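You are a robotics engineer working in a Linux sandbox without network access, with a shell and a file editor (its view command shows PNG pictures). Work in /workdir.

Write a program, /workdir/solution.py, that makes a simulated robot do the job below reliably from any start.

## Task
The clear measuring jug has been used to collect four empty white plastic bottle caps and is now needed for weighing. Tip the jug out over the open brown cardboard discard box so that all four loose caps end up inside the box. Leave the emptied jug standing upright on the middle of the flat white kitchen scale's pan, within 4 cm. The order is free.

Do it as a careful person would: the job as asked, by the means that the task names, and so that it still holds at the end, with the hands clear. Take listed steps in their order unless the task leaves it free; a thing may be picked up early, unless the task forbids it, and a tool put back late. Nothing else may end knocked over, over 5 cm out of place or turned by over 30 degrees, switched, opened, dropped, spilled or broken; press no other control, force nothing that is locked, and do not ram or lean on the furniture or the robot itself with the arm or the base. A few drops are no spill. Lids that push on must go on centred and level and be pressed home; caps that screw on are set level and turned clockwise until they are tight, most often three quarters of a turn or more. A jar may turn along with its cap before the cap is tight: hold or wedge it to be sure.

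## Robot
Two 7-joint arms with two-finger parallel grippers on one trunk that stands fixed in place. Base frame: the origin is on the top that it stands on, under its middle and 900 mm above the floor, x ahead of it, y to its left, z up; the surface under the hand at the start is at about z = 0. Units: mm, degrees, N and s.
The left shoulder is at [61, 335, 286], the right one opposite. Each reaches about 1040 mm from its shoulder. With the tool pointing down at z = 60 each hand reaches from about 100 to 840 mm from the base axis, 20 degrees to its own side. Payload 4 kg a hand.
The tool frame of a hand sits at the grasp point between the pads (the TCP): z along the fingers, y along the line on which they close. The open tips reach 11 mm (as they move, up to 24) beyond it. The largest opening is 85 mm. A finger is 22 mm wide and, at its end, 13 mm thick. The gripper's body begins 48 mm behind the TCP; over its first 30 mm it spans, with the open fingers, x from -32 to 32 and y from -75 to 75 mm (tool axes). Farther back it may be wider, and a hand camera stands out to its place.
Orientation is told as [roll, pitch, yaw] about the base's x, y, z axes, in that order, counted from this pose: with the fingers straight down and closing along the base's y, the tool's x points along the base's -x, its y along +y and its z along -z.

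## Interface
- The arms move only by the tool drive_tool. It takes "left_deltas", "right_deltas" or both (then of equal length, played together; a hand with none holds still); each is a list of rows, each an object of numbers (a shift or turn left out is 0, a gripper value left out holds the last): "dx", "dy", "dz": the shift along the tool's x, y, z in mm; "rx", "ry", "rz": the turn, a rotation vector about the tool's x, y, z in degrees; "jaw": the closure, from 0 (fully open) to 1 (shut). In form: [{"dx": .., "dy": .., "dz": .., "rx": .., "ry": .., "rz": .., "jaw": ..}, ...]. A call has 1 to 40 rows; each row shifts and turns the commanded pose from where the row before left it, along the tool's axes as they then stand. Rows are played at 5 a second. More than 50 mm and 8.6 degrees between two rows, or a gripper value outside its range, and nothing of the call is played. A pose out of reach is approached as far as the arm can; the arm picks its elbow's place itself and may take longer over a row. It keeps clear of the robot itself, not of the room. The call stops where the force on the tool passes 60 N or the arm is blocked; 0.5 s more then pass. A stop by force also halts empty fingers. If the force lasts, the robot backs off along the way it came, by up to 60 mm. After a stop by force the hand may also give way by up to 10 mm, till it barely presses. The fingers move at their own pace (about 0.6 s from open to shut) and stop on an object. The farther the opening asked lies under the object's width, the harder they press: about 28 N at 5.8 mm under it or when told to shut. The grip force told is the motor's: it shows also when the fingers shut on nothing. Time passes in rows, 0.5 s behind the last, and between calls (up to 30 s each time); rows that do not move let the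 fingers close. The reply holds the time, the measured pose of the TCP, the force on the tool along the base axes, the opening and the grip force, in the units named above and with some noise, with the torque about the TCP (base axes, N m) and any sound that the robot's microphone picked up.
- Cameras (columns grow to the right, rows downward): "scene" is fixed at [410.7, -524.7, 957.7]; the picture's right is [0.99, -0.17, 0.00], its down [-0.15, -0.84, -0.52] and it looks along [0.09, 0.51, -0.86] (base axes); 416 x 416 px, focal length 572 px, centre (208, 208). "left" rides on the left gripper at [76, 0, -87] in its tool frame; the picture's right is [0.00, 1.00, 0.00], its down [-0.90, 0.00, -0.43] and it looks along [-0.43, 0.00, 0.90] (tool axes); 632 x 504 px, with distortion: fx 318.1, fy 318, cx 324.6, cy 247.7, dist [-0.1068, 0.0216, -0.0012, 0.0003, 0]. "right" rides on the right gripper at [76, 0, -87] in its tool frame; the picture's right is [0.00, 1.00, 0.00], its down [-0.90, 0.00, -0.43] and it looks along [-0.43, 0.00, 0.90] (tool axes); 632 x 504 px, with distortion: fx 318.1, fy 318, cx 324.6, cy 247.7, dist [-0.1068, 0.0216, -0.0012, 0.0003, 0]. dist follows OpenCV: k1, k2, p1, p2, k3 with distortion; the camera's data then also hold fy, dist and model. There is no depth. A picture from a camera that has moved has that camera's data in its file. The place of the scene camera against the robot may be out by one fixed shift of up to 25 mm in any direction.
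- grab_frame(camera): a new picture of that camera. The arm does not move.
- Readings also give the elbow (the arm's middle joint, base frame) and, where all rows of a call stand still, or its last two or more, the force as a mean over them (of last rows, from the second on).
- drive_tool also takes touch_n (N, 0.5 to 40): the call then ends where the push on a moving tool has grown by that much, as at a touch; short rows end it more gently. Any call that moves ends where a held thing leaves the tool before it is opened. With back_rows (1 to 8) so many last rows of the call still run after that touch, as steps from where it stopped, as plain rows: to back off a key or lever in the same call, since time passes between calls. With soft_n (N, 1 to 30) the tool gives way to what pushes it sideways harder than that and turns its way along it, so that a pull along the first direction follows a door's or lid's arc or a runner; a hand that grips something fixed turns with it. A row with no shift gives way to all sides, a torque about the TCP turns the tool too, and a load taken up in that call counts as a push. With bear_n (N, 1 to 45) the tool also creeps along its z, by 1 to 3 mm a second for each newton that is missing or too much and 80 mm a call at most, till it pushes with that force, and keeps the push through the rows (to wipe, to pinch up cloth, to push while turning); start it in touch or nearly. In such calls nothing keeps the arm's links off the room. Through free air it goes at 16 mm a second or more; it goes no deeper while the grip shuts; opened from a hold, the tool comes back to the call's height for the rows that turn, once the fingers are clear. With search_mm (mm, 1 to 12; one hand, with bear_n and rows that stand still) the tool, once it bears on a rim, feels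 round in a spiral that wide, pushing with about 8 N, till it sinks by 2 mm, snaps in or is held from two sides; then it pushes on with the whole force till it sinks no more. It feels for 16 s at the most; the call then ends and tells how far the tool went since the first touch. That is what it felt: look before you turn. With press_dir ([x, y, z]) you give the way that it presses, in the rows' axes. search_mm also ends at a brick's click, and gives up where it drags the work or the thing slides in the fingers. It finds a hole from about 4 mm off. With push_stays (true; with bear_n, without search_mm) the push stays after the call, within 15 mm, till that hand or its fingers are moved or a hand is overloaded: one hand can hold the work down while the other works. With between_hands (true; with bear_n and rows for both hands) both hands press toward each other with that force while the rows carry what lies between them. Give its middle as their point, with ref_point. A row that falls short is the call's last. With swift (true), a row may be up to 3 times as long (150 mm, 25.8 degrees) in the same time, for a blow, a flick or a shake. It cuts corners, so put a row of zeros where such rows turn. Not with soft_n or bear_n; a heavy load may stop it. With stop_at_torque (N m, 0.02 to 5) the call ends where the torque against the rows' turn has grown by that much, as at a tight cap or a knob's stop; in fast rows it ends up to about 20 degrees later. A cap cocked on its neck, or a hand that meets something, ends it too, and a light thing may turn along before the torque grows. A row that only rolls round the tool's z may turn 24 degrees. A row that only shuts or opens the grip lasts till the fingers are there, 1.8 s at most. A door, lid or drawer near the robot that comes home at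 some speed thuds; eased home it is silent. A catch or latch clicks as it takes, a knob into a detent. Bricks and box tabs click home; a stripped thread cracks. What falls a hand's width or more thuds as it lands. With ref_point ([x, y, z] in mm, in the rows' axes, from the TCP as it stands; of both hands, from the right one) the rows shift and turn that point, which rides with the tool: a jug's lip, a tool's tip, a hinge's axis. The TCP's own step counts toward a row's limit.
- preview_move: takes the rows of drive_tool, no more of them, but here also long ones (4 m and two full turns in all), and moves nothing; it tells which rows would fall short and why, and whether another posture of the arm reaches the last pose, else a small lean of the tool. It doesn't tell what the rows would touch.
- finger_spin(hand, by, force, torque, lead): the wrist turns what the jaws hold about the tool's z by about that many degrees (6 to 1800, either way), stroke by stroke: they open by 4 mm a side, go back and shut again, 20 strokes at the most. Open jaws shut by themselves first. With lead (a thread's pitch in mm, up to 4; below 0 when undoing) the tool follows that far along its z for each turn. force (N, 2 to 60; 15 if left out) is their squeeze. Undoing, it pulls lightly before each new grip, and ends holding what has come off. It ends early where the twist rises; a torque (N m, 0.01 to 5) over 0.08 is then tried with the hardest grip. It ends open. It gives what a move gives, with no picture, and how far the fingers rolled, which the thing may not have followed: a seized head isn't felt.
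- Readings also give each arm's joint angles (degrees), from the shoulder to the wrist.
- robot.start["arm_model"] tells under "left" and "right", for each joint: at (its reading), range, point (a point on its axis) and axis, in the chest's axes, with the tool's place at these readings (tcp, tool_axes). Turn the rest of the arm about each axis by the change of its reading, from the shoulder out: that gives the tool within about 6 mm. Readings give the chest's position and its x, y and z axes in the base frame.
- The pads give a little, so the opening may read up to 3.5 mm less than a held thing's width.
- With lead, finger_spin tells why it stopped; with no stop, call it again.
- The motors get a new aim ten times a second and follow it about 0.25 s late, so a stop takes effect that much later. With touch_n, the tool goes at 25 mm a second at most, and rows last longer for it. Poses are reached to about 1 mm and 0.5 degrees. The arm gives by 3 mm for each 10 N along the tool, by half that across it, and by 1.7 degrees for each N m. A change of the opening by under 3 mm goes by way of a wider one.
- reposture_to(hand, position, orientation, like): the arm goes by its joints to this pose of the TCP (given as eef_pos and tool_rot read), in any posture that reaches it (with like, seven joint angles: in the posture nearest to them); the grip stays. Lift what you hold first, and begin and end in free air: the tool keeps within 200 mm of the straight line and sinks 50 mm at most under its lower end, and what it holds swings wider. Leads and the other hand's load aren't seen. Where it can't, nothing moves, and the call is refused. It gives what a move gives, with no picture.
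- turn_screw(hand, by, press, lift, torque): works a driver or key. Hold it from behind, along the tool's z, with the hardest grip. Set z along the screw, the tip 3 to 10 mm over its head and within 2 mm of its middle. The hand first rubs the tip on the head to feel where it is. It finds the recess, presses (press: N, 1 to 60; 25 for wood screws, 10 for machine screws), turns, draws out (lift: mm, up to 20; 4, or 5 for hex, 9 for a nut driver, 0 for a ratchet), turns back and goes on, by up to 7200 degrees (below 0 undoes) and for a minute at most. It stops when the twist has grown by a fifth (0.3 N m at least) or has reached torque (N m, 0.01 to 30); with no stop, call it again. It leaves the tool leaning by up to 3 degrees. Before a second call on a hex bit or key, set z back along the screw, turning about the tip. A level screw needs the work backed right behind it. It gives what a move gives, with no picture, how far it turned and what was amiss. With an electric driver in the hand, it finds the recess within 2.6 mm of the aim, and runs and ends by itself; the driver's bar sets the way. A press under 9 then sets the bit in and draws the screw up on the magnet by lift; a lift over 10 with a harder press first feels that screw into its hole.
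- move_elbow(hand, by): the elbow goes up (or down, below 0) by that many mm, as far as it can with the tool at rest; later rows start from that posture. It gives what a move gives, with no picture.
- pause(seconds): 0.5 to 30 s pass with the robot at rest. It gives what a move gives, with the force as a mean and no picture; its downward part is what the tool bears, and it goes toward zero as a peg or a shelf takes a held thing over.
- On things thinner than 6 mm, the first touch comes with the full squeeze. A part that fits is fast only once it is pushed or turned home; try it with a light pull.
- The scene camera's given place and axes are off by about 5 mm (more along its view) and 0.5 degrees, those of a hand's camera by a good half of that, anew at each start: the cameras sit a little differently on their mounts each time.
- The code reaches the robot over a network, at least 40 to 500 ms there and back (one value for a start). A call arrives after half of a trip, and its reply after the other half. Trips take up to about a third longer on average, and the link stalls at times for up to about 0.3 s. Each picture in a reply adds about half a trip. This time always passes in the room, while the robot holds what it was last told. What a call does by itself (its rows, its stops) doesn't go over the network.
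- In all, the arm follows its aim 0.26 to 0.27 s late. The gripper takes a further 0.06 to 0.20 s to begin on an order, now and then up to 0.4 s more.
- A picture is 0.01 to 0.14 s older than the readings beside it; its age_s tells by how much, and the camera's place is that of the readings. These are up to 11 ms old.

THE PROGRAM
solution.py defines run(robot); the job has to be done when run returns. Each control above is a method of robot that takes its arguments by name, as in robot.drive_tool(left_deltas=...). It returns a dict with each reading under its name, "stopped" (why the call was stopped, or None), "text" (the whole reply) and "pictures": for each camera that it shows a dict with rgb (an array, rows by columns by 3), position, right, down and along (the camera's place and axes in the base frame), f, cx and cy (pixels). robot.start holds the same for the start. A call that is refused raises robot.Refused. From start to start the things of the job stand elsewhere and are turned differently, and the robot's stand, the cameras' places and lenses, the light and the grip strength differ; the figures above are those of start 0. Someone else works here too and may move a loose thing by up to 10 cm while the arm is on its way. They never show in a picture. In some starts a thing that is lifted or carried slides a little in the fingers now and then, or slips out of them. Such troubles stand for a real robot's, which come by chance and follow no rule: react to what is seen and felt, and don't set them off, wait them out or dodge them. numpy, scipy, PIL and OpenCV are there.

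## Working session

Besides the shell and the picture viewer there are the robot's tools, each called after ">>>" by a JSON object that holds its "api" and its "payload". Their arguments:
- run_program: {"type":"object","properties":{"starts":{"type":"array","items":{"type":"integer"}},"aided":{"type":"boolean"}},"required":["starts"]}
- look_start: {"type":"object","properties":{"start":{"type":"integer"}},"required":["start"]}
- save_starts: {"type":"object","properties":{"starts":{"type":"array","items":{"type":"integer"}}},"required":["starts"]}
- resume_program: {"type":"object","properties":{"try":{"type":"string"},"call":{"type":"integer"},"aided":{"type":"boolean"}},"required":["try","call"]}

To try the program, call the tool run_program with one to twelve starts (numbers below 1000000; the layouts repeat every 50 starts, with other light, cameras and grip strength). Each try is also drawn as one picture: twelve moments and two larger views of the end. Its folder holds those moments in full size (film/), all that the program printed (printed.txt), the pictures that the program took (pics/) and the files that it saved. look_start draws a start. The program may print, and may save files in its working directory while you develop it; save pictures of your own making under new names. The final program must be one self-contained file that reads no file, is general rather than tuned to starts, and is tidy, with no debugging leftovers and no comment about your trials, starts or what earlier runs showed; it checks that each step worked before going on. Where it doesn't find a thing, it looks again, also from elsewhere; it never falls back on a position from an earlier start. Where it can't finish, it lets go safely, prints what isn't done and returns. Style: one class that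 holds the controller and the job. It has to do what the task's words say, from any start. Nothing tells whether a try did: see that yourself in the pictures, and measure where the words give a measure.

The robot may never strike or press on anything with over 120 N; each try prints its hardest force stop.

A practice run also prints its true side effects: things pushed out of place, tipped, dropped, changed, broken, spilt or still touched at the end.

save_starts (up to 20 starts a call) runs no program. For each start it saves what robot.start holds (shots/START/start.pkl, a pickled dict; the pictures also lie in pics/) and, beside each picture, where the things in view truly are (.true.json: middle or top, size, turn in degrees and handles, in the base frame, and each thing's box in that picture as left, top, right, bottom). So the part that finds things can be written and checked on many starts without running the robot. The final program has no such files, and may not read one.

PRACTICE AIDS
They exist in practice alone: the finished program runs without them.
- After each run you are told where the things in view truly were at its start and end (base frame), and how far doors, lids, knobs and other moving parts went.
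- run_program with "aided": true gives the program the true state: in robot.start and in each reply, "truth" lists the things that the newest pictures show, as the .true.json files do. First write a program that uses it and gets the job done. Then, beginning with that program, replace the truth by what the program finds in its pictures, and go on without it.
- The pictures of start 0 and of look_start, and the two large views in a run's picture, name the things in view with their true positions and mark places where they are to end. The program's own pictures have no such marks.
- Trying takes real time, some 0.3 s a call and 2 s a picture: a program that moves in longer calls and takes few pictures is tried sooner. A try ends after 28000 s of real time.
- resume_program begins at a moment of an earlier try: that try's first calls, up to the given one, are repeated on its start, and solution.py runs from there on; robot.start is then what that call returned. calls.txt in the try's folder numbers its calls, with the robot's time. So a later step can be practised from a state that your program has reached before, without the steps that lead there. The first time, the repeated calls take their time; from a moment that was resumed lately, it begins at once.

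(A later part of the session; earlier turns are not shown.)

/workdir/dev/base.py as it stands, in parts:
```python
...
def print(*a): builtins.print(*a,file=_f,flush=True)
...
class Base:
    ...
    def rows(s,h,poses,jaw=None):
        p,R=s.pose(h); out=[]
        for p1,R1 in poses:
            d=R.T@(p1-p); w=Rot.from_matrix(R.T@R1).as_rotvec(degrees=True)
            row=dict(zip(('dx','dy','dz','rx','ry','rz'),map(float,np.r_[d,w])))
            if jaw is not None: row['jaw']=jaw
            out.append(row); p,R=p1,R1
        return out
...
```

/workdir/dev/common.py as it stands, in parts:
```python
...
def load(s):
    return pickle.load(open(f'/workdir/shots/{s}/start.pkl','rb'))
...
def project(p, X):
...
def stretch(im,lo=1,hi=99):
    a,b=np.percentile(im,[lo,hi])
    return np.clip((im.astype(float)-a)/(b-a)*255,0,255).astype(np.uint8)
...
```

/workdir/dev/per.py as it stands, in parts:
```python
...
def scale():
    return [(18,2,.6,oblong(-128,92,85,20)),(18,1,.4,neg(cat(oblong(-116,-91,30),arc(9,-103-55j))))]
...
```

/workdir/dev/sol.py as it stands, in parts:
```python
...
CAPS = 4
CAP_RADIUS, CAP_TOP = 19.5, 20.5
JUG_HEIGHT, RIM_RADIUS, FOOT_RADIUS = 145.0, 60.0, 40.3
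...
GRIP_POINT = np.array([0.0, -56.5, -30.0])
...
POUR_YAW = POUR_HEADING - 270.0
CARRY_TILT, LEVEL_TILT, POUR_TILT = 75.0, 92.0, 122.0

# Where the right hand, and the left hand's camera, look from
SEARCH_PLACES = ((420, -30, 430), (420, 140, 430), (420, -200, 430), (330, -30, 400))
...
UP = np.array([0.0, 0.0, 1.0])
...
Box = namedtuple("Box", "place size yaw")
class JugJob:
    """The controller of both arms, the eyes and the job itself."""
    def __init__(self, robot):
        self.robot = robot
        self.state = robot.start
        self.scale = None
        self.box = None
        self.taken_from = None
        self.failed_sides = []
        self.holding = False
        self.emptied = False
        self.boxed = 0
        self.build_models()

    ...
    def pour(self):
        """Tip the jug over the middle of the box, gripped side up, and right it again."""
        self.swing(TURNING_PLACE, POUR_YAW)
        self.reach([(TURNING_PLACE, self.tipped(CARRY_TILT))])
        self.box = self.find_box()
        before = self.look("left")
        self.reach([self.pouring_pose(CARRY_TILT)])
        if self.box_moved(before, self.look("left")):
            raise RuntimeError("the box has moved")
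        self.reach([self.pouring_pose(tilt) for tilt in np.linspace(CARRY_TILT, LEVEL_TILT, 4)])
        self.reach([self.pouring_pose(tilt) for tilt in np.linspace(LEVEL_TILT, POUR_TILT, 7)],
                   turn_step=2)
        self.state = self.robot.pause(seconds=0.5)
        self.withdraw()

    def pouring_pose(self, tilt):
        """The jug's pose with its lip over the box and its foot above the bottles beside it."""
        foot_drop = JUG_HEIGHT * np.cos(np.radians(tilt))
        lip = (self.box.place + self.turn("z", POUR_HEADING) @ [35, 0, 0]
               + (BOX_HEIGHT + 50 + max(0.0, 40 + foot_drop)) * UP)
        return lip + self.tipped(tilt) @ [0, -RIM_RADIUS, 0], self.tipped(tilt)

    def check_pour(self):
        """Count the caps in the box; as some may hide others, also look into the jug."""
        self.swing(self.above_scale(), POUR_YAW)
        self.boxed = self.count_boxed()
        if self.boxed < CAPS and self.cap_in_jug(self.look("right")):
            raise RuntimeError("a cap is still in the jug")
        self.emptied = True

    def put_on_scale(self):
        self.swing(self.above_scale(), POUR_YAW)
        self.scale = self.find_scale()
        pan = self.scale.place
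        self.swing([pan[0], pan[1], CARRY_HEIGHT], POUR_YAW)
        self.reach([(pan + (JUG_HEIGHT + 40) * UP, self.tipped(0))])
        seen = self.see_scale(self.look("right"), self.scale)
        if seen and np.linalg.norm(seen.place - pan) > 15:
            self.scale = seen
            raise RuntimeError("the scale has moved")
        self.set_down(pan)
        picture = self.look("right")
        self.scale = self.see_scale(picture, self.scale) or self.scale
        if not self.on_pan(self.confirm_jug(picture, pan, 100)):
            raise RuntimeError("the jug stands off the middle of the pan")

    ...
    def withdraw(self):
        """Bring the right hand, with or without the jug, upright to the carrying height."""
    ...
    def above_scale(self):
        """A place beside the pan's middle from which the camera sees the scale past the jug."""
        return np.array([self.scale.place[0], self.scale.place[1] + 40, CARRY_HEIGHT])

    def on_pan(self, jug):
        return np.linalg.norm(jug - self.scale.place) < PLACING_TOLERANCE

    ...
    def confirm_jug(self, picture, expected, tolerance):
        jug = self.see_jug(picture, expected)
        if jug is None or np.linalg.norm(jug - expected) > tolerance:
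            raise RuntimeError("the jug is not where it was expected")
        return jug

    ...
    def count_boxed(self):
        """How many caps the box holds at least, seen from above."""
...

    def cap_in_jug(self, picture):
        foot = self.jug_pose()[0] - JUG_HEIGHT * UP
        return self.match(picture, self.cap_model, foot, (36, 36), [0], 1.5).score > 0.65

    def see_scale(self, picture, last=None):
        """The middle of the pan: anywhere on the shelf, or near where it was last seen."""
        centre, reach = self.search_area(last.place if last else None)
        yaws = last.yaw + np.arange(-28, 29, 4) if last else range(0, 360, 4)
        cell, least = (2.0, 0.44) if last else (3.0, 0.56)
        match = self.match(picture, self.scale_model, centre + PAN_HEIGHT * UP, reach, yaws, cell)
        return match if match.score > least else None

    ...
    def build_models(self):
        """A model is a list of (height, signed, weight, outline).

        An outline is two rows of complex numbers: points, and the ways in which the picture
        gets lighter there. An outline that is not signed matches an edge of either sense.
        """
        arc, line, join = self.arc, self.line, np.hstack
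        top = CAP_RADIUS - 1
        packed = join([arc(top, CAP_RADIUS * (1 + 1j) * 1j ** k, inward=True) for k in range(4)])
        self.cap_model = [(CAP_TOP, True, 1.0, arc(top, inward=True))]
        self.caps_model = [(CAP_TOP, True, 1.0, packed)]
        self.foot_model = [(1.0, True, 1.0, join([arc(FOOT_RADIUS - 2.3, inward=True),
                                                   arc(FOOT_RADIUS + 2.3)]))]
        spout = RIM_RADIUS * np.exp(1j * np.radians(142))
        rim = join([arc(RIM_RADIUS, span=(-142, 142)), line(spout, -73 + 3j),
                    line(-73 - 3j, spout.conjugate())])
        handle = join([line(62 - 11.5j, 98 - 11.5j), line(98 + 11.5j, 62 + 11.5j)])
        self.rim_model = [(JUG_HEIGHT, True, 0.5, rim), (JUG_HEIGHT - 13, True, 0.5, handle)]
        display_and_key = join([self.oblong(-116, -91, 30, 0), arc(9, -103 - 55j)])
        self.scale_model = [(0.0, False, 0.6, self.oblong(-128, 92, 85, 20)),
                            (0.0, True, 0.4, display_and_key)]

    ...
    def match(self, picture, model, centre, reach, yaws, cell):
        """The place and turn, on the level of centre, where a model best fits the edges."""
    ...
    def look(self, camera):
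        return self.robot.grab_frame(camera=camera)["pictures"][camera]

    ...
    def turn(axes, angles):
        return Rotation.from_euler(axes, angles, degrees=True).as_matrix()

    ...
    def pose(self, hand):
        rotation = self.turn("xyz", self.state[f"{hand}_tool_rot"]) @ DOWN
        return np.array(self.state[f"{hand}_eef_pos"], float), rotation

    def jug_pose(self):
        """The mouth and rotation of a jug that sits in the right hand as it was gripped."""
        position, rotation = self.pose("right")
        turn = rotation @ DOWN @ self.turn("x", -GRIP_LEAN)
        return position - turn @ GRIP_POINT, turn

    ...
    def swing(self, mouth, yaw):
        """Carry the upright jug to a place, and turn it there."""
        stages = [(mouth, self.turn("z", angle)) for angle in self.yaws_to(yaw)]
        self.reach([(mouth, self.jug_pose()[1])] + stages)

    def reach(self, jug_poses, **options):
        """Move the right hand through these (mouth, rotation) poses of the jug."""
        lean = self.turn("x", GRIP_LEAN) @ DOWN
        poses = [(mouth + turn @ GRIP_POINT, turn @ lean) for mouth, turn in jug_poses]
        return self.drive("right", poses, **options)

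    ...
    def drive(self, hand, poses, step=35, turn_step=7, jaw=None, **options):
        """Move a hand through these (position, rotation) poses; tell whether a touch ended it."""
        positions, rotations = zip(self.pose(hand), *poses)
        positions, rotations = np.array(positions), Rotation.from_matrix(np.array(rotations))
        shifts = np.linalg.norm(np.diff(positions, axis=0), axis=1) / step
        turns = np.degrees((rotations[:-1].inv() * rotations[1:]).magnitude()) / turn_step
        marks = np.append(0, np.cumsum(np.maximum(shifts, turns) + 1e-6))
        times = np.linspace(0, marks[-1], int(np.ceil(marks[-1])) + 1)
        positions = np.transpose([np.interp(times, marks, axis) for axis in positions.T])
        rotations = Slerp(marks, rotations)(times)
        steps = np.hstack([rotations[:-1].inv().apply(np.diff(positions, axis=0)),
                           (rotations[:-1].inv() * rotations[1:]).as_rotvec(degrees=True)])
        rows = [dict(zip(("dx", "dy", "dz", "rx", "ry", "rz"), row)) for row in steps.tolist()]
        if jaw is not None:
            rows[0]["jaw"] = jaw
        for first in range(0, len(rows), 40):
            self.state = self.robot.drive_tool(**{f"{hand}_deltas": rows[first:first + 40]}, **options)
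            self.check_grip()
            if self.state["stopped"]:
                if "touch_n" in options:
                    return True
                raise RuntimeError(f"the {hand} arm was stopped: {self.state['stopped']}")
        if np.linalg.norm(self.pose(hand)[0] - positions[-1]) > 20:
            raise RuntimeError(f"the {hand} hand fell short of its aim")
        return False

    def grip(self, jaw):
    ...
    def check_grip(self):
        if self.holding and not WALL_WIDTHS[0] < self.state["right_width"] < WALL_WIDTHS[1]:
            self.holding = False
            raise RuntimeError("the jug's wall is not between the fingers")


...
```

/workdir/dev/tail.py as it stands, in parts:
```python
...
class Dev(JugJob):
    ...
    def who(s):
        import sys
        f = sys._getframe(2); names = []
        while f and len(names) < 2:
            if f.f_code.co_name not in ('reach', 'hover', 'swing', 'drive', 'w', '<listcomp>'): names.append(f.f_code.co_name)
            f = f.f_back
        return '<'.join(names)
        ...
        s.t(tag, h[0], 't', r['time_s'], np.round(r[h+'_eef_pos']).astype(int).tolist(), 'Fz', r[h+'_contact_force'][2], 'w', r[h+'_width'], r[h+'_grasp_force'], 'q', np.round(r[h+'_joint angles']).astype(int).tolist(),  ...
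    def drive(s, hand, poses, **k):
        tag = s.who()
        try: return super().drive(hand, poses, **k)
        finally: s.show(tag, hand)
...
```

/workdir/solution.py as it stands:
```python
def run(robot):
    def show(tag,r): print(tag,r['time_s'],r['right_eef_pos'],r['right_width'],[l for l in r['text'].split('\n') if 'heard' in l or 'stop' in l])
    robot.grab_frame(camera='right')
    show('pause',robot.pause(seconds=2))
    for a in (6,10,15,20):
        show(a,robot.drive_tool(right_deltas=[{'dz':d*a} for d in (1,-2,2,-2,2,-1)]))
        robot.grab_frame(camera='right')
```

View /workdir/dev/z.png

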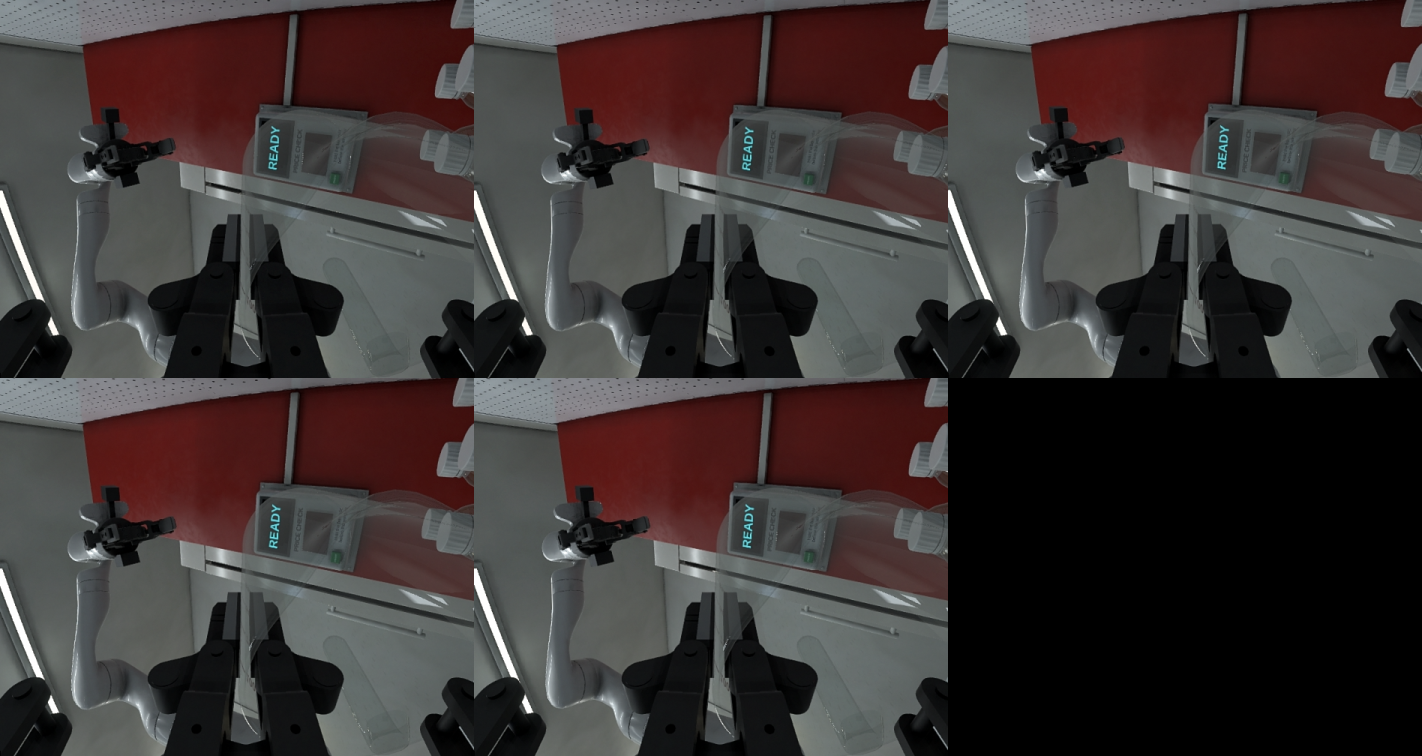

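```bash
cd /workdir/runs/009_start7063; ls film pics; cut -c1-190 trace.txt | sed -n 20,70p
```

```text
film:
00_0s.png
01_7s.png
02_14s.png
03_21s.png
04_26s.png
05_33s.png
06_45s.png
07_54s.png
08_60s.png
09_66s.png
10_72s.png
11_74s.png

pics:
000_left.json
000_left.png
000_right.json
000_right.png
000_scene.json
000_scene.png
003_left.json
003_left.png
005_right.json
005_right.png
008_right.json
008_right.png
011_right.json
011_right.png
014_right.json
014_right.png
022_left.json
022_left.png
023_left.json
023_left.png
026_left.json
026_left.png
036_left.json
036_left.png
039_left.json
039_left.png
041_right.json
041_right.png
044_right.json
044_right.png
048_right.json
048_right.png
053_right.json
053_right.png
 look 3 right
    foot_model 0.21 [559.  -56.5   0. ] 0.0
    foot_model 0.32 [547. -64.  18.] 0.0
    caps_model 0.87 [460. -55.   0.] 20.0
    caps_model 0.85 [454.  -59.5  18. ] 20.0
pick_up<work r t 20.9 [460, -113, 117] Fz -1.1 w 51.2 0.1 q [23, 32, -4, 102, -2, 44, 155] el 642
 look 4 right
    foot_model 0.32 [ 562. -133.    0.] 0.0
    foot_model 0.26 [554.5 -58.   18. ] 0.0
    caps_model 0.74 [460. -55.   0.] 20.0
    caps_model 0.69 [452.5 -61.   18. ] 20.0
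grip r t 22.6 [460, -113, 118] Fz 1.0 w 5.0 34.3 q [23, 32, -4, 102, -2, 44, 155] el 643
pick_up<work r t 23.8 [460, -112, 144] Fz -2.3 w 5.0 34.1 q [24, 29, -3, 100, -3, 49, 156] el 651
pick_up<work r t 26.2 [461, -109, 305] Fz -0.6 w 5.0 33.7 q [23, 20, -5, 83, -2, 76, 153] el 685
pour<work r t 32.6 [406, 14, 305] Fz -1.5 w 5.0 34.2 q [57, 27, 18, 72, -6, 84, -45] el 658
pour<work r t 35.5 [404, 4, 382] Fz -2.6 w 5.0 33.9 q [20, 12, 14, 121, -85, 72, 40] el 697
 look 5 left
    see_box Box(place=array([368.1, 216.4,   0. ]), size=array([265.7, 179.4]), yaw=12.050785064697266)
 look 6 left
pour<work r t 39.1 [376, 311, 380] Fz -2.3 w 5.0 34.1 q [52, 28, 3, 97, -108, 36, 33] el 655
 look 7 left
    box_moved False
pour<work r t 41.4 [371, 277, 354] Fz -1.2 w 5.0 33.3 q [52, 35, 8, 112, -136, 66, 64] el 628
pour<work r t 45.3 [367, 214, 316] Fz -1.8 w 5.0 33.9 q [40, 62, -5, 114, -137, 112, 91] el 480 heard: thud, thud, thud
withdraw<pour r t 49.8 [404, -2, 384] Fz -1.1 w 5.0 34.1 q [17, 15, 15, 124, -89, 77, 47] el 693
withdraw<pour r t 53.8 [408, 17, 307] Fz -1.6 w 5.0 33.7 q [54, 28, 14, 70, -4, 85, -46] el 658
check_pour<work r t 56.4 [402, -158, 307] Fz -0.9 w 5.0 34.0 q [43, 13, 17, 93, 0, 77, -31] el 695
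count_boxed<check_pour l t 58.4 [323, 214, 414] Fz 0.4 w 85.2 0.1 q [-23, -21, -34, 102, -8, 77, -11] el 677
 look 8 left
    see_box Box(place=array([363.7, 213.7,   0. ]), size=array([258.5, 178.5]), yaw=11.575188636779785)
    see_boxed 3
count_boxed<check_pour l t 59.7 [285, 241, 412] Fz 0.5 w 85.2 0.0 q [-17, -32, -19, 111, -13, 75, -1] el 644
 look 9 left
    see_box Box(place=array([363.7, 215.5,   0. ]), size=array([259.1, 178.8]), yaw=11.821487426757812)
    see_boxed 3
 look 10 right
    cap_model 0.58 [ 421.2 -229.4  192.3] 0.0
put_on_scale<work r t 63.8 [402, -160, 304] Fz -1.8 w 5.0 33.8 q [42, 12, 17, 93, 0, 77, -31] el 695
find_scale<put_on_scale r t 64.6 [402, -160, 304] Fz -2.3 w 5.0 34.2 q [42, 12, 17, 94, 0, 77, -31] el 697
 look 11 right
    scale_model 0.77 [ 395. -258.   18.] 0.0
put_on_scale<work r t 65.9 [401, -202, 305] Fz -1.1 w 5.0 33.7 q [39, 10, 18, 97, 1, 76, -26] el 699
put_on_scale<work r t 67.4 [398, -201, 173] Fz -1.2 w 5.0 34.1 q [39, 18, 20, 113, -3, 51, -23] el 685
 look 12 right
    scale_model 0.57 [ 395. -258.   18.] 0.0
set_down<put_on_scale r t 70.5 [402, -201, 136] Fz -0.3 w 5.0 34.2 q [37, 23, 19, 115, -5, 45, -21] el 676 stopped in row 11 (right hand): the force on the tool changed by as much as was ask
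grip r t 71.8 [402, -202, 136] Fz -0.4 w 51.6 0.0 q [37, 23, 19, 115, -5, 45, -21] el 676
withdraw<set_down r t 73.4 [402, -200, 303] Fz -0.5 w 51.6 0.0 q [40, 10, 19, 97, 0, 75, -26] el 702
 look 13 right
    scale_model 0.79 [ 395. -258.   18.] 0.0
    foot_model 0.32 [ 453.5 -205.5    0. ] 0.0
```

View /workdir/runs/009_start7063/film.png

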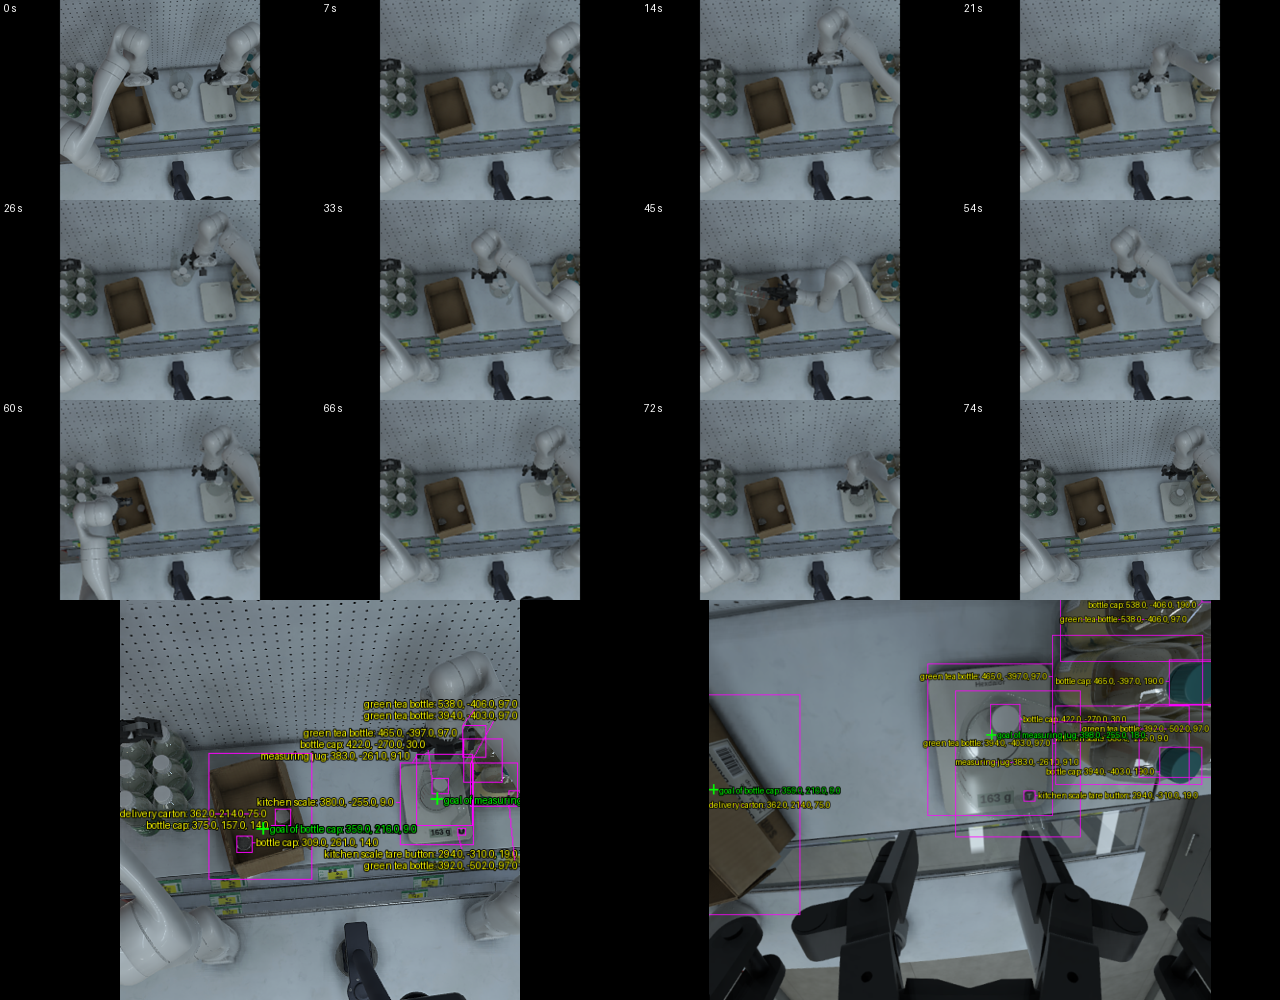

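```bash
cd /workdir/dev; python - <<'E'
import cv2,numpy as np
from common import *
im=cv2.imread('../runs/009_start7063/film/06_45s.png'); print(im.shape)
h=im.shape[0]
c=im[int(h*.3):int(h*.7),0:int(h*.5)]
cv2.imwrite('z.png',cv2.resize(stretch(c,0.5,99.8),None,fx=5,fy=5,interpolation=cv2.INTER_CUBIC))
E
```

```text
(400, 640, 3)
```

View /workdir/dev/z.png

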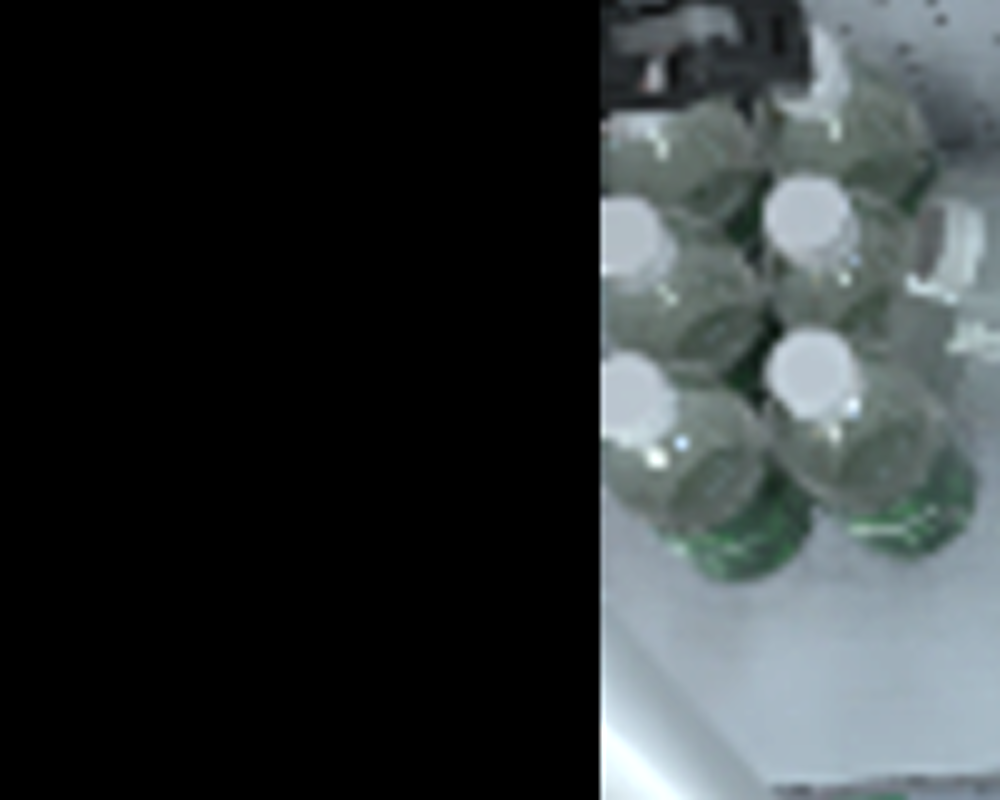

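```bash
cd /workdir/dev; python - <<'E'
import cv2,numpy as np
from common import *
im=cv2.imread('../runs/009_start7063/film/06_45s.png')
c=im[130:280,170:380]
cv2.imwrite('z.png',cv2.resize(stretch(c,0.5,99.8),None,fx=4,fy=4,interpolation=cv2.INTER_CUBIC))
E
```

```text
(no output)
```

View /workdir/dev/z.png

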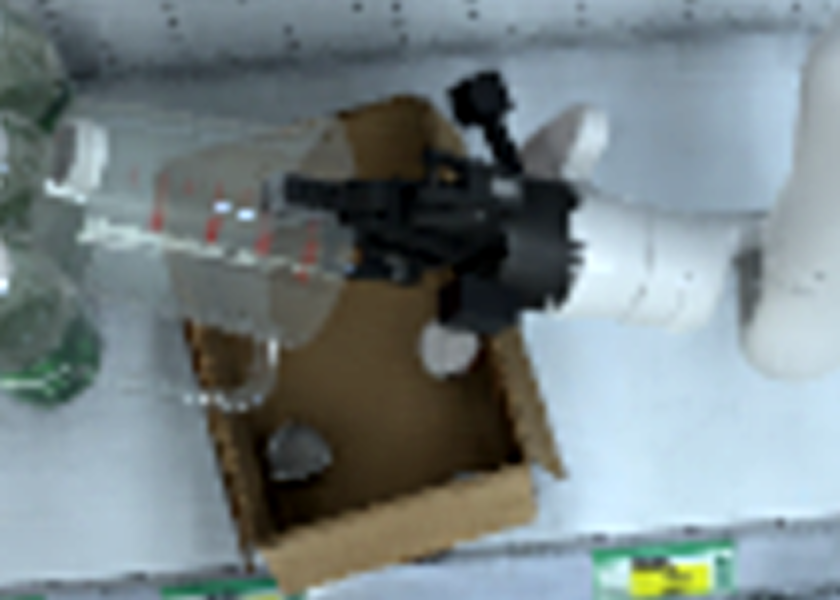

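```bash
cd /workdir/dev; cat > x2.py <<'E'

def run(robot):
    j=JugJob(robot); j.holding=True
    j.box=Box(np.array([368.1,216.4,0]),np.array([265.,179]),12.)
    def show(tag,r): print(tag,r['time_s'],r['right_eef_pos'],r['right_width'],r['right_joint angles'][5],[l for l in r['text'].split('\n') if 'heard' in l or 'stopped' in l])
    for tilt in (94,100,106):
        j.reach([j.pouring_pose(tilt)],turn_step=2); show(tilt,j.state)
        show('pause',robot.pause(seconds=2))
        j.state=robot.drive_tool(right_deltas=[{'dz':d*30} for d in (1,-1,1,-1,1,-1,0,0)]); show('shake',j.state)
        robot.grab_frame(camera='right')
E
cat sol.py x2.py > ../solution.py
```

```text
(no output)
```

>>> {"api": "resume_program", "payload": {"try": "009_start7063", "call": 21}}

```text
start 7063: the program ran to its end; ended at 59 s after 12 calls; force stops 0; side effects: jug tipped; jug is still touched; picture: runs/011_start7063/film.png
truly, at the start (base frame, mm): measuring jug middle [472.0, -51.0, 73.0], turned 23.0 degrees; delivery carton middle [362.0, 214.0, 75.0], turned 12.0 degrees; kitchen scale pan top [398.0, -255.0, 18.0], turned -90.0 degrees; bottle cap middle [449.0, -83.0, 12.0], turned 114.0 degrees; bottle cap middle [433.0, -47.0, 12.0], turned 111.0 degrees; bottle cap middle [485.0, -67.0, 12.0], turned 111.0 degrees; bottle cap middle [469.0, -31.0, 12.0], turned 114.0 degrees; bottle cap middle [394.0, -403.0, 190.0], turned -93.0 degrees; bottle cap middle [465.0, -397.0, 190.0], turned -90.0 degrees; bottle cap middle [395.0, 425.0, 196.0], turned -80.0 degrees; bottle cap middle [538.0, -406.0, 190.0], turned -88.0 degrees; bottle cap middle [474.0, 428.0, 196.0], turned -110.0 degrees; bottle cap middle [392.0, -502.0, 190.0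], turned -92.0 degrees; green tea bottle middle [394.0, -403.0, 97.0], turned -93.0 degrees; bottle cap middle [465.0, -504.0, 190.0], turned -89.0 degrees; kitchen scale middle [380.0, -255.0, 9.0], turned -90.0 degrees
truly, at the end (base frame, mm): measuring jug middle [363.0, 307.0, 271.0], turned 169.0 degrees; delivery carton middle [362.0, 214.0, 75.0], turned 12.0 degrees; kitchen scale pan top [398.0, -255.0, 18.0], turned -90.0 degrees; bottle cap middle [366.0, 239.0, 14.0], turned -61.0 degrees; bottle cap middle [317.0, 156.0, 14.0], turned -28.0 degrees; bottle cap middle [459.0, 169.0, 25.0], turned 173.0 degrees; bottle cap middle [401.0, 162.0, 14.0], turned 103.0 degrees; bottle cap middle [395.0, 425.0, 196.0], turned -80.0 degrees; bottle cap middle [474.0, 428.0, 196.0], turned -110.0 degrees; bottle cap middle [554.0, 432.0, 196.0], turned -60.0 degrees; bottle cap middle [390.0, 512.0, 196.0], turned -95.0 degrees; mint water bottle middle [395.0, 425.0, 101.0], turned -80.0 degrees; bottle cap middle [470.0, 515.0, 196.0], turned -75.0 degrees; mint water bottle middle [474.0, 428.0, 101.0], turned -110.0 degrees; green power key middle [295.0, 596.0, 320.0], slid to -0.0 (shut 0.0, open 4.0); bottle cap middle [550.0, 518.0, 196.0], turned -40.0 degrees
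truly, parts that move: kitchen scale tare button slides from 0 (shut) to 2 (open) mm: -0 at the start, -0 to -0 on the way, -0 at the end; clear ticket flap turns from 0 (shut) to 105 (open) degrees: -0 at the start, -0 to -0 on the way, -0 at the end; green power key slides from 0 (shut) to 4 (open) mm: -0 at the start, -0 to -0 on the way, -0 at the end
94 40.8 [371.9, 273.1, 349.1] 5.3 71.1 []
pause 43.4 [372.1, 273.0, 349.0] 5.3 71.1 []
shake 45.6 [372.7, 274.3, 350.3] 5.3 70.6 ['heard: thud']
100 47.1 [371.0, 258.7, 334.9] 5.3 82.6 []
pause 49.7 [370.9, 258.9, 335.2] 5.3 82.5 []
shake 52.7 [371.9, 258.7, 335.9] 5.3 82.1 ['heard: thud, thud']
106 54.4 [370.5, 246.5, 319.0] 5.3 94.1 []
pause 57.0 [370.5, 246.3, 318.7] 5.3 94.1 []
shake 59.3 [371.1, 246.3, 317.4] 5.3 94.3 ['heard: thud']
```

```bash
cd /workdir/dev; cp sol.py sol_v1.py; python - <<'E'
s=open('sol.py').read()
def rep(a,b):
    global s
    assert s.count(a)==1,(s.count(a),a)
    s=s.replace(a,b)
rep("CARRY_TILT, LEVEL_TILT, POUR_TILT = 75.0, 92.0, 122.0\n","CARRY_TILT, LEVEL_TILT, POUR_TILT = 75.0, 92.0, 122.0\nSHAKE = 30.0\n")
rep("""        self.emptied = False
        self.boxed = 0
        self.build""","""        self.pours = 0
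        self.emptied = False
        self.boxed = 0
        self.build""")
rep('''"""Tip the jug over the middle of the box, gripped side up, and right it again."""''','''"""Tip the jug over the middle of the box, gripped side up, shake it and right it again."""''')
rep("""        self.state = self.robot.pause(seconds=0.5)
        self.withdraw()
""","""        self.play("right", [{"dz": SHAKE * way} for way in (0, 1, -1, 1, -1, 1, -1, 0, 0, 0)])
        self.pours += 1
        self.withdraw()
""")
rep('''        """Count the caps in the box; as some may hide others, also look into the jug."""
        self.swing(self.above_scale(), POUR_YAW)
        self.boxed = self.count_boxed()
        if self.boxed < CAPS and self.cap_in_jug(self.look("right")):
            raise RuntimeError("a cap is still in the jug")
        self.emptied = True
''','''        """Count the caps in the box. Some may hide others, so after a second pour that leaves
        the count short, a look into the jug decides."""
        self.swing(self.above_scale(), POUR_YAW)
        self.boxed = self.count_boxed()
        if self.boxed < CAPS and self.pours < 2:
            raise RuntimeError(f"only {self.boxed} caps show in the box")
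        self.check_empty(self.look("right"), self.jug_pose()[0] - JUG_HEIGHT * UP)

    def check_empty(self, picture, jug):
        self.emptied = self.boxed >= CAPS or not self.see_cap(picture, jug)
        if not self.emptied:
            raise RuntimeError("a cap is still in the jug")
''')
rep('''        if not self.on_pan(self.confirm_jug(picture, pan, 100)):
            raise''','''        jug = self.confirm_jug(picture, pan, 100)
        self.check_empty(picture, jug)
        if not self.on_pan(jug):
            raise''')
rep('''    def cap_in_jug(self, picture):
        foot = self.jug_pose()[0] - JUG_HEIGHT * UP
        return self.match(picture, self.cap_model, foot, (36, 36), [0], 1.5).score > 0.65
''','''    def see_cap(self, picture, jug):
        return self.match(picture, self.cap_model, jug, (36, 36), [0], 1.5).score > 0.52
''')
rep('''        for first in range(0, len(rows), 40):
            self.state = self.robot.drive_tool(**{f"{hand}_deltas": rows[first:first + 40]}, **options)
            self.check_grip()
            if self.state["stopped"]:
                if "touch_n" in options:
                    return True
                raise RuntimeError(f"the {hand} arm was stopped: {self.state['stopped']}")
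        if np.linalg.norm(self.pose(hand)[0] - positions[-1]) > 20:
            raise RuntimeError(f"the {hand} hand fell short of its aim")
        return False
''','''        touched = self.play(hand, rows, **options)
        if not touched and np.linalg.norm(self.pose(hand)[0] - positions[-1]) > 20:
            raise RuntimeError(f"the {hand} hand fell short of its aim")
        return touched

    def play(self, hand, rows, **options):
        """Play rows on a hand; a stop is a setback unless it is the touch that was asked for."""
        for first in range(0, len(rows), 40):
            deltas = {f"{hand}_deltas": rows[first:first + 40]}
            self.state = self.robot.drive_tool(**deltas, **options)
            self.check_grip()
            if self.state["stopped"]:
                if "touch_n" in options:
                    return True
                raise RuntimeError(f"the {hand} arm was stopped: {self.state['stopped']}")
        return False
''')
open('sol.py','w').write(s)
t=open('tail.py').read()
t=t.replace("""    def drive(s, hand, poses, **k):
        tag = s.who()
        try: return super().drive(hand, poses, **k)""","""    def play(s, hand, poses, **k):
        tag = s.who()
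        try: return super().play(hand, poses, **k)""")
open('tail.py','w').write(t)
E
cat common.py; cat > t20.py <<'E'
import pickle,glob,numpy as np,sys
sys.path.insert(0,'.')
from sol import *
j=JugJob.__new__(JugJob); j.build_models()
for d in sorted(glob.glob('../runs/00[89]_start*')):
    L=pickle.load(open(d+'/looks.pkl','rb'))
    w,c,p,_=L[-1]
    j.scale=j.see_scale(p); j.emptied=True
    if not j.scale: print(d,'noscale'); continue
    m=j.match(p,j.foot_model,j.scale.place,(60,60),[0],1.5)
    k=j.match(p,j.cap_model,m.place,(36,36),[0],1.5)
    print(d[8:],w,round(m.score,2),round(k.score,2),(k.place-m.place).round())
E
python t20.py
```

```text
import pickle, json, numpy as np, cv2
def load(s):
    return pickle.load(open(f'/workdir/shots/{s}/start.pkl','rb'))
def truth(s):
    out={}
    for c in ('left','right','scene'):
        for t in json.load(open(f'/workdir/shots/{s}/pics/000_{c}.true.json'))['things']:
            out.setdefault(t['name'],[])
            t={k:v for k,v in t.items() if k!='box'}
            if t not in out[t['name']]: out[t['name']].append(t)
    return out
def project(p, X):
    X=np.asarray(X,float)
    d=X-np.asarray(p['position'])
    x=d@np.asarray(p['right']); y=d@np.asarray(p['down']); z=d@np.asarray(p['along'])
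    x=x/z; y=y/z
    if 'dist' in p:
        k1,k2,p1,p2,k3=p['dist']
        r2=x*x+y*y
        k=1+k1*r2+k2*r2*r2+k3*r2**3
        x,y=x*k+2*p1*x*y+p2*(r2+2*x*x), y*k+p1*(r2+2*y*y)+2*p2*x*y
    return np.stack([p['cx']+p['f']*x, p['cy']+p.get('fy',p['f'])*y],-1)
def stretch(im,lo=1,hi=99):
    a,b=np.percentile(im,[lo,hi])
    return np.clip((im.astype(float)-a)/(b-a)*255,0,255).astype(np.uint8)
def ortho(p,z,x0=200,x1=760,y0=-450,y1=600,res=1.0):
    xs=np.arange(x0,x1,res); ys=np.arange(y0,y1,res)
    X,Y=np.meshgrid(xs,ys,indexing='ij')
    uv=project(p,np.stack([X,Y,np.full_like(X,z)],-1)).astype(np.float32)
    return cv2.remap(p['rgb'],uv[...,0],uv[...,1],cv2.INTER_LINEAR)
def jug_axis(s):
    j=truth(s)['measuring jug'][0]
    a=np.radians(j['yaw']); u=np.array([np.cos(a),np.sin(a)])
    return np.array(j['centre'][:2])-14.5*u,u
import glob
def views(pattern,tag,cam):
    out=[]
    for d in sorted(sum([glob.glob(f'/workdir/runs/{p}_*') for p in pattern.split(',')],[])):
        L=pickle.load(open(d+'/log.pkl','rb')); T={}
        for t,r in L:
            for x in (r.get('truth') or []):
                if x['name']!='bottle cap': T[x['name']]=x
            if t==tag and cam in (r.get('pictures') or {}): out.append((d.split('/')[-1],r['pictures'][cam],dict(T,caps=[x for x in r.get('truth') or [] if x['name']=='bottle cap' and x['centre'][2]<170])))
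    return out
def taxis(T):
    j=T['measuring jug']; a=np.radians(j['yaw'])
    return np.array(j['centre'][:2])-14.5*np.array([np.cos(a),np.sin(a)]),j['yaw']
def patch(p,c,yaw,z,hu,hv,res):
    a=np.radians(yaw); u=np.array([np.cos(a),np.sin(a)]); v=np.array([-u[1],u[0]])
    U,V=np.meshgrid(np.arange(-hu,hu+res/2,res),np.arange(-hv,hv+res/2,res),indexing='ij')
    P=np.dstack([c[0]+U*u[0]+V*v[0],c[1]+U*u[1]+V*v[1],np.full(U.shape,float(z))])
    uv=project(p,P).astype(np.float32)
    return cv2.remap(p['rgb'].astype(np.float32),uv[...,0],uv[...,1],cv2.INTER_CUBIC)
008_start50 put_on_scale<work 0.87 0.67 [-9. 28.  0.]
008_start51 put_on_scale<work 0.86 0.5 [-8. 30.  0.]
008_start52 put_on_scale<work 0.87 0.61 [-20.  22.   0.]
008_start54 put_on_scale<work 0.84 0.51 [-21.  16.   0.]
008_start55 put_on_scale<work 0.84 0.55 [-20.  22.   0.]
008_start56 put_on_scale<work 0.85 0.33 [21.  8.  0.]
009_start10066 put_on_scale<work 0.85 0.73 [-16.  34.   0.]
009_start1057 put_on_scale<work 0.87 0.36 [-16.   2.   0.]
009_start106 put_on_scale<work 0.82 0.69 [-22.  33.   0.]
009_start11067 put_on_scale<work 0.85 0.76 [-18.  36.   0.]
009_start2058 put_on_scale<work 0.85 0.48 [-16.  22.   0.]
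009_start3059 put_on_scale<work 0.9 0.57 [-26.  34.   0.]
009_start4060 put_on_scale<work 0.94 0.4 [-3. 21.  0.]
009_start5061 put_on_scale<work 0.87 0.44 [-22.  18.   0.]
009_start6062 put_on_scale<work 0.86 0.52 [-18.  22.   0.]
009_start7063 put_on_scale<work 0.63 0.95 [ 26. -14.   0.]
009_start8064 put_on_scale<work 0.89 0.39 [-12.  14.   0.]
009_start9065 put_on_scale<work 0.86 0.54 [-18.  22.   0.]
```

```bash
cd /workdir/dev; cat > t21.py <<'E'
import pickle,glob,numpy as np,sys
sys.path.insert(0,'.')
from sol import *
from common import stretch,project
j=JugJob.__new__(JugJob); j.build_models()
ims=[]
for d in ['008_start50','009_start11067','009_start10066','009_start7063']:
    L=pickle.load(open('../runs/'+d+'/looks.pkl','rb'))
    w,c,p,_=L[-1]
    j.scale=j.see_scale(p); j.emptied=True
    m=j.match(p,j.foot_model,j.scale.place,(60,60),[0],1.5)
    k=j.match(p,j.cap_model,m.place,(36,36),[0],1.5)
    u,v=project(p,m.place).astype(int)
    im=stretch(p['rgb'][v-80:v+80,u-80:u+80],0.5,99.8); im=cv2.resize(im,None,fx=2.5,fy=2.5,interpolation=cv2.INTER_CUBIC)
    a=(project(p,k.place+[0,0,20.5])-[u-80,v-80])*2.5
    cv2.circle(im,tuple(int(x) for x in a),2,(255,0,0),-1)
    ims.append(im)
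cv2.imwrite('z.png',np.hstack(ims)[:,:,::-1])
E
python t21.py
```

```text
(no output)
```

View /workdir/dev/z.png

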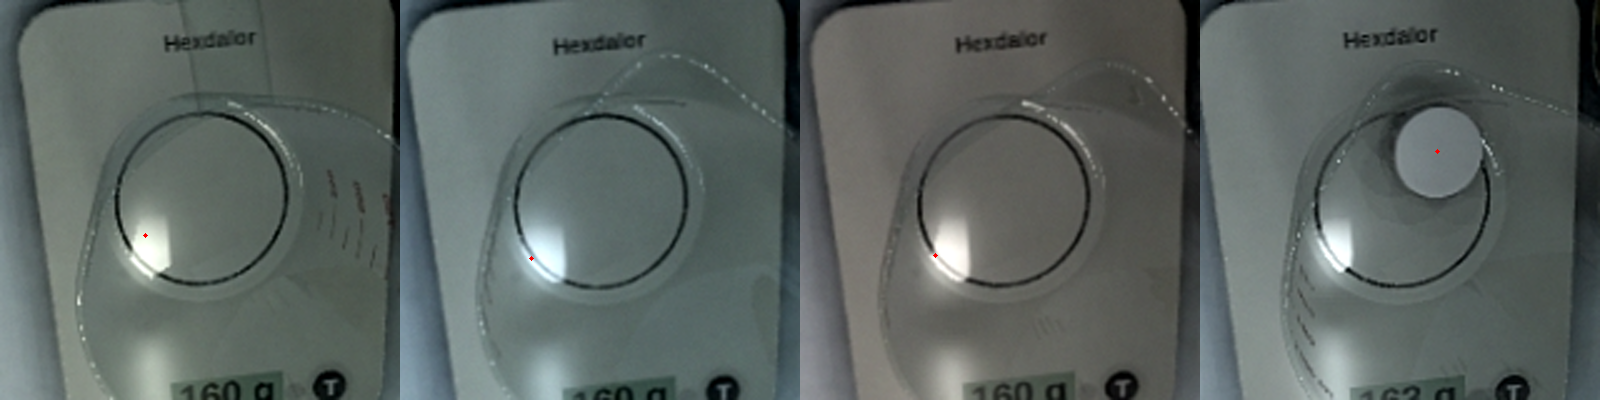

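```bash
cd /workdir/dev; cat > t22.py <<'E'
import pickle,glob,numpy as np,sys
sys.path.insert(0,'.')
from sol import *
j=JugJob.__new__(JugJob); j.build_models()
arc=j.arc
models={'plain':j.cap_model,
 'a':j.cap_model+[(CAP_TOP,True,.5,np.hstack([arc(12),arc(25)]))],
 'b':j.cap_model+[(CAP_TOP,True,.8,np.hstack([arc(12),arc(25)]))],
 'c':j.cap_model+[(CAP_TOP,True,.6,arc(13))],
 'd':j.cap_model+[(CAP_TOP,True,.6,arc(24))],
}
import re
res={}
for d in sorted(glob.glob('../runs/00[89]_start*')):
    L=pickle.load(open(d+'/looks.pkl','rb'))
    w,c,p,_=L[-1]
    j.scale=j.see_scale(p); j.emptied=True
    m=j.match(p,j.foot_model,j.scale.place,(60,60),[0],1.5)
    cases=[('stand',p,m.place)]
    w,c,p,_=L[-3]
    pos=np.array(p['position'])
    # in hand over the scale: foot from the camera's place
    tr=open(d+'/trace.txt').read()
    tcp=np.array(eval(re.findall(r'find_scale<put_on_scale r t [\d.]+ (\[.*?\])',tr)[0]),float)
    foot=tcp-j.turn('z',POUR_YAW)@GRIP_POINT-JUG_HEIGHT*UP
    cases.append(('hand',p,foot))
    for n,p,f in cases:
        for k,mod in models.items():
            res.setdefault((n,k,'7063' in d),[]).append(round(j.match(p,mod,f,(33,33),[0],1.5).score,2))
for k in sorted(res): print(k,sorted(res[k])[-6:])
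E
python t22.py
```

```text
('hand', 'a', False) [0.37, 0.37, 0.37, 0.38, 0.41, 0.44]
('hand', 'a', True) [0.63]
('hand', 'b', False) [0.39, 0.39, 0.4, 0.4, 0.41, 0.47]
('hand', 'b', True) [0.66]
('hand', 'c', False) [0.48, 0.49, 0.5, 0.51, 0.55, 0.56]
('hand', 'c', True) [0.63]
('hand', 'd', False) [0.38, 0.38, 0.38, 0.39, 0.41, 0.43]
('hand', 'd', True) [0.65]
('hand', 'plain', False) [0.38, 0.38, 0.39, 0.41, 0.41, 0.44]
('hand', 'plain', True) [0.58]
('stand', 'a', False) [0.46, 0.48, 0.5, 0.52, 0.52, 0.53]
('stand', 'a', True) [1.14]
('stand', 'b', False) [0.43, 0.44, 0.45, 0.45, 0.49, 0.5]
('stand', 'b', True) [1.24]
('stand', 'c', False) [0.48, 0.49, 0.5, 0.5, 0.54, 0.57]
('stand', 'c', True) [0.96]
('stand', 'd', False) [0.52, 0.53, 0.53, 0.54, 0.54, 0.57]
('stand', 'd', True) [1.26]
('stand', 'plain', False) [0.55, 0.6, 0.65, 0.68, 0.69, 0.7]
('stand', 'plain', True) [0.95]
```

```bash
cd /workdir/dev; python - <<'E'
s=open('sol.py').read()
def rep(a,b):
    global s
    assert s.count(a)==1,(s.count(a),a)
    s=s.replace(a,b)
rep('''        self.cap_model = [(CAP_TOP, True, 1.0, arc(top, inward=True))]
''','''        unlike_glare = join([arc(top - 6.5), arc(top + 6.5)])
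        self.cap_model = [(CAP_TOP, True, 1.0, arc(top, inward=True)),
                          (CAP_TOP, True, 0.8, unlike_glare)]
''')
rep("jug, (36, 36), [0], 1.5).score > 0.52","jug, (33, 33), [0], 1.5).score > 0.6")
open('sol.py','w').write(s)
E
cat sol.py tail.py > ../solution.py
```

```text
(no output)
```

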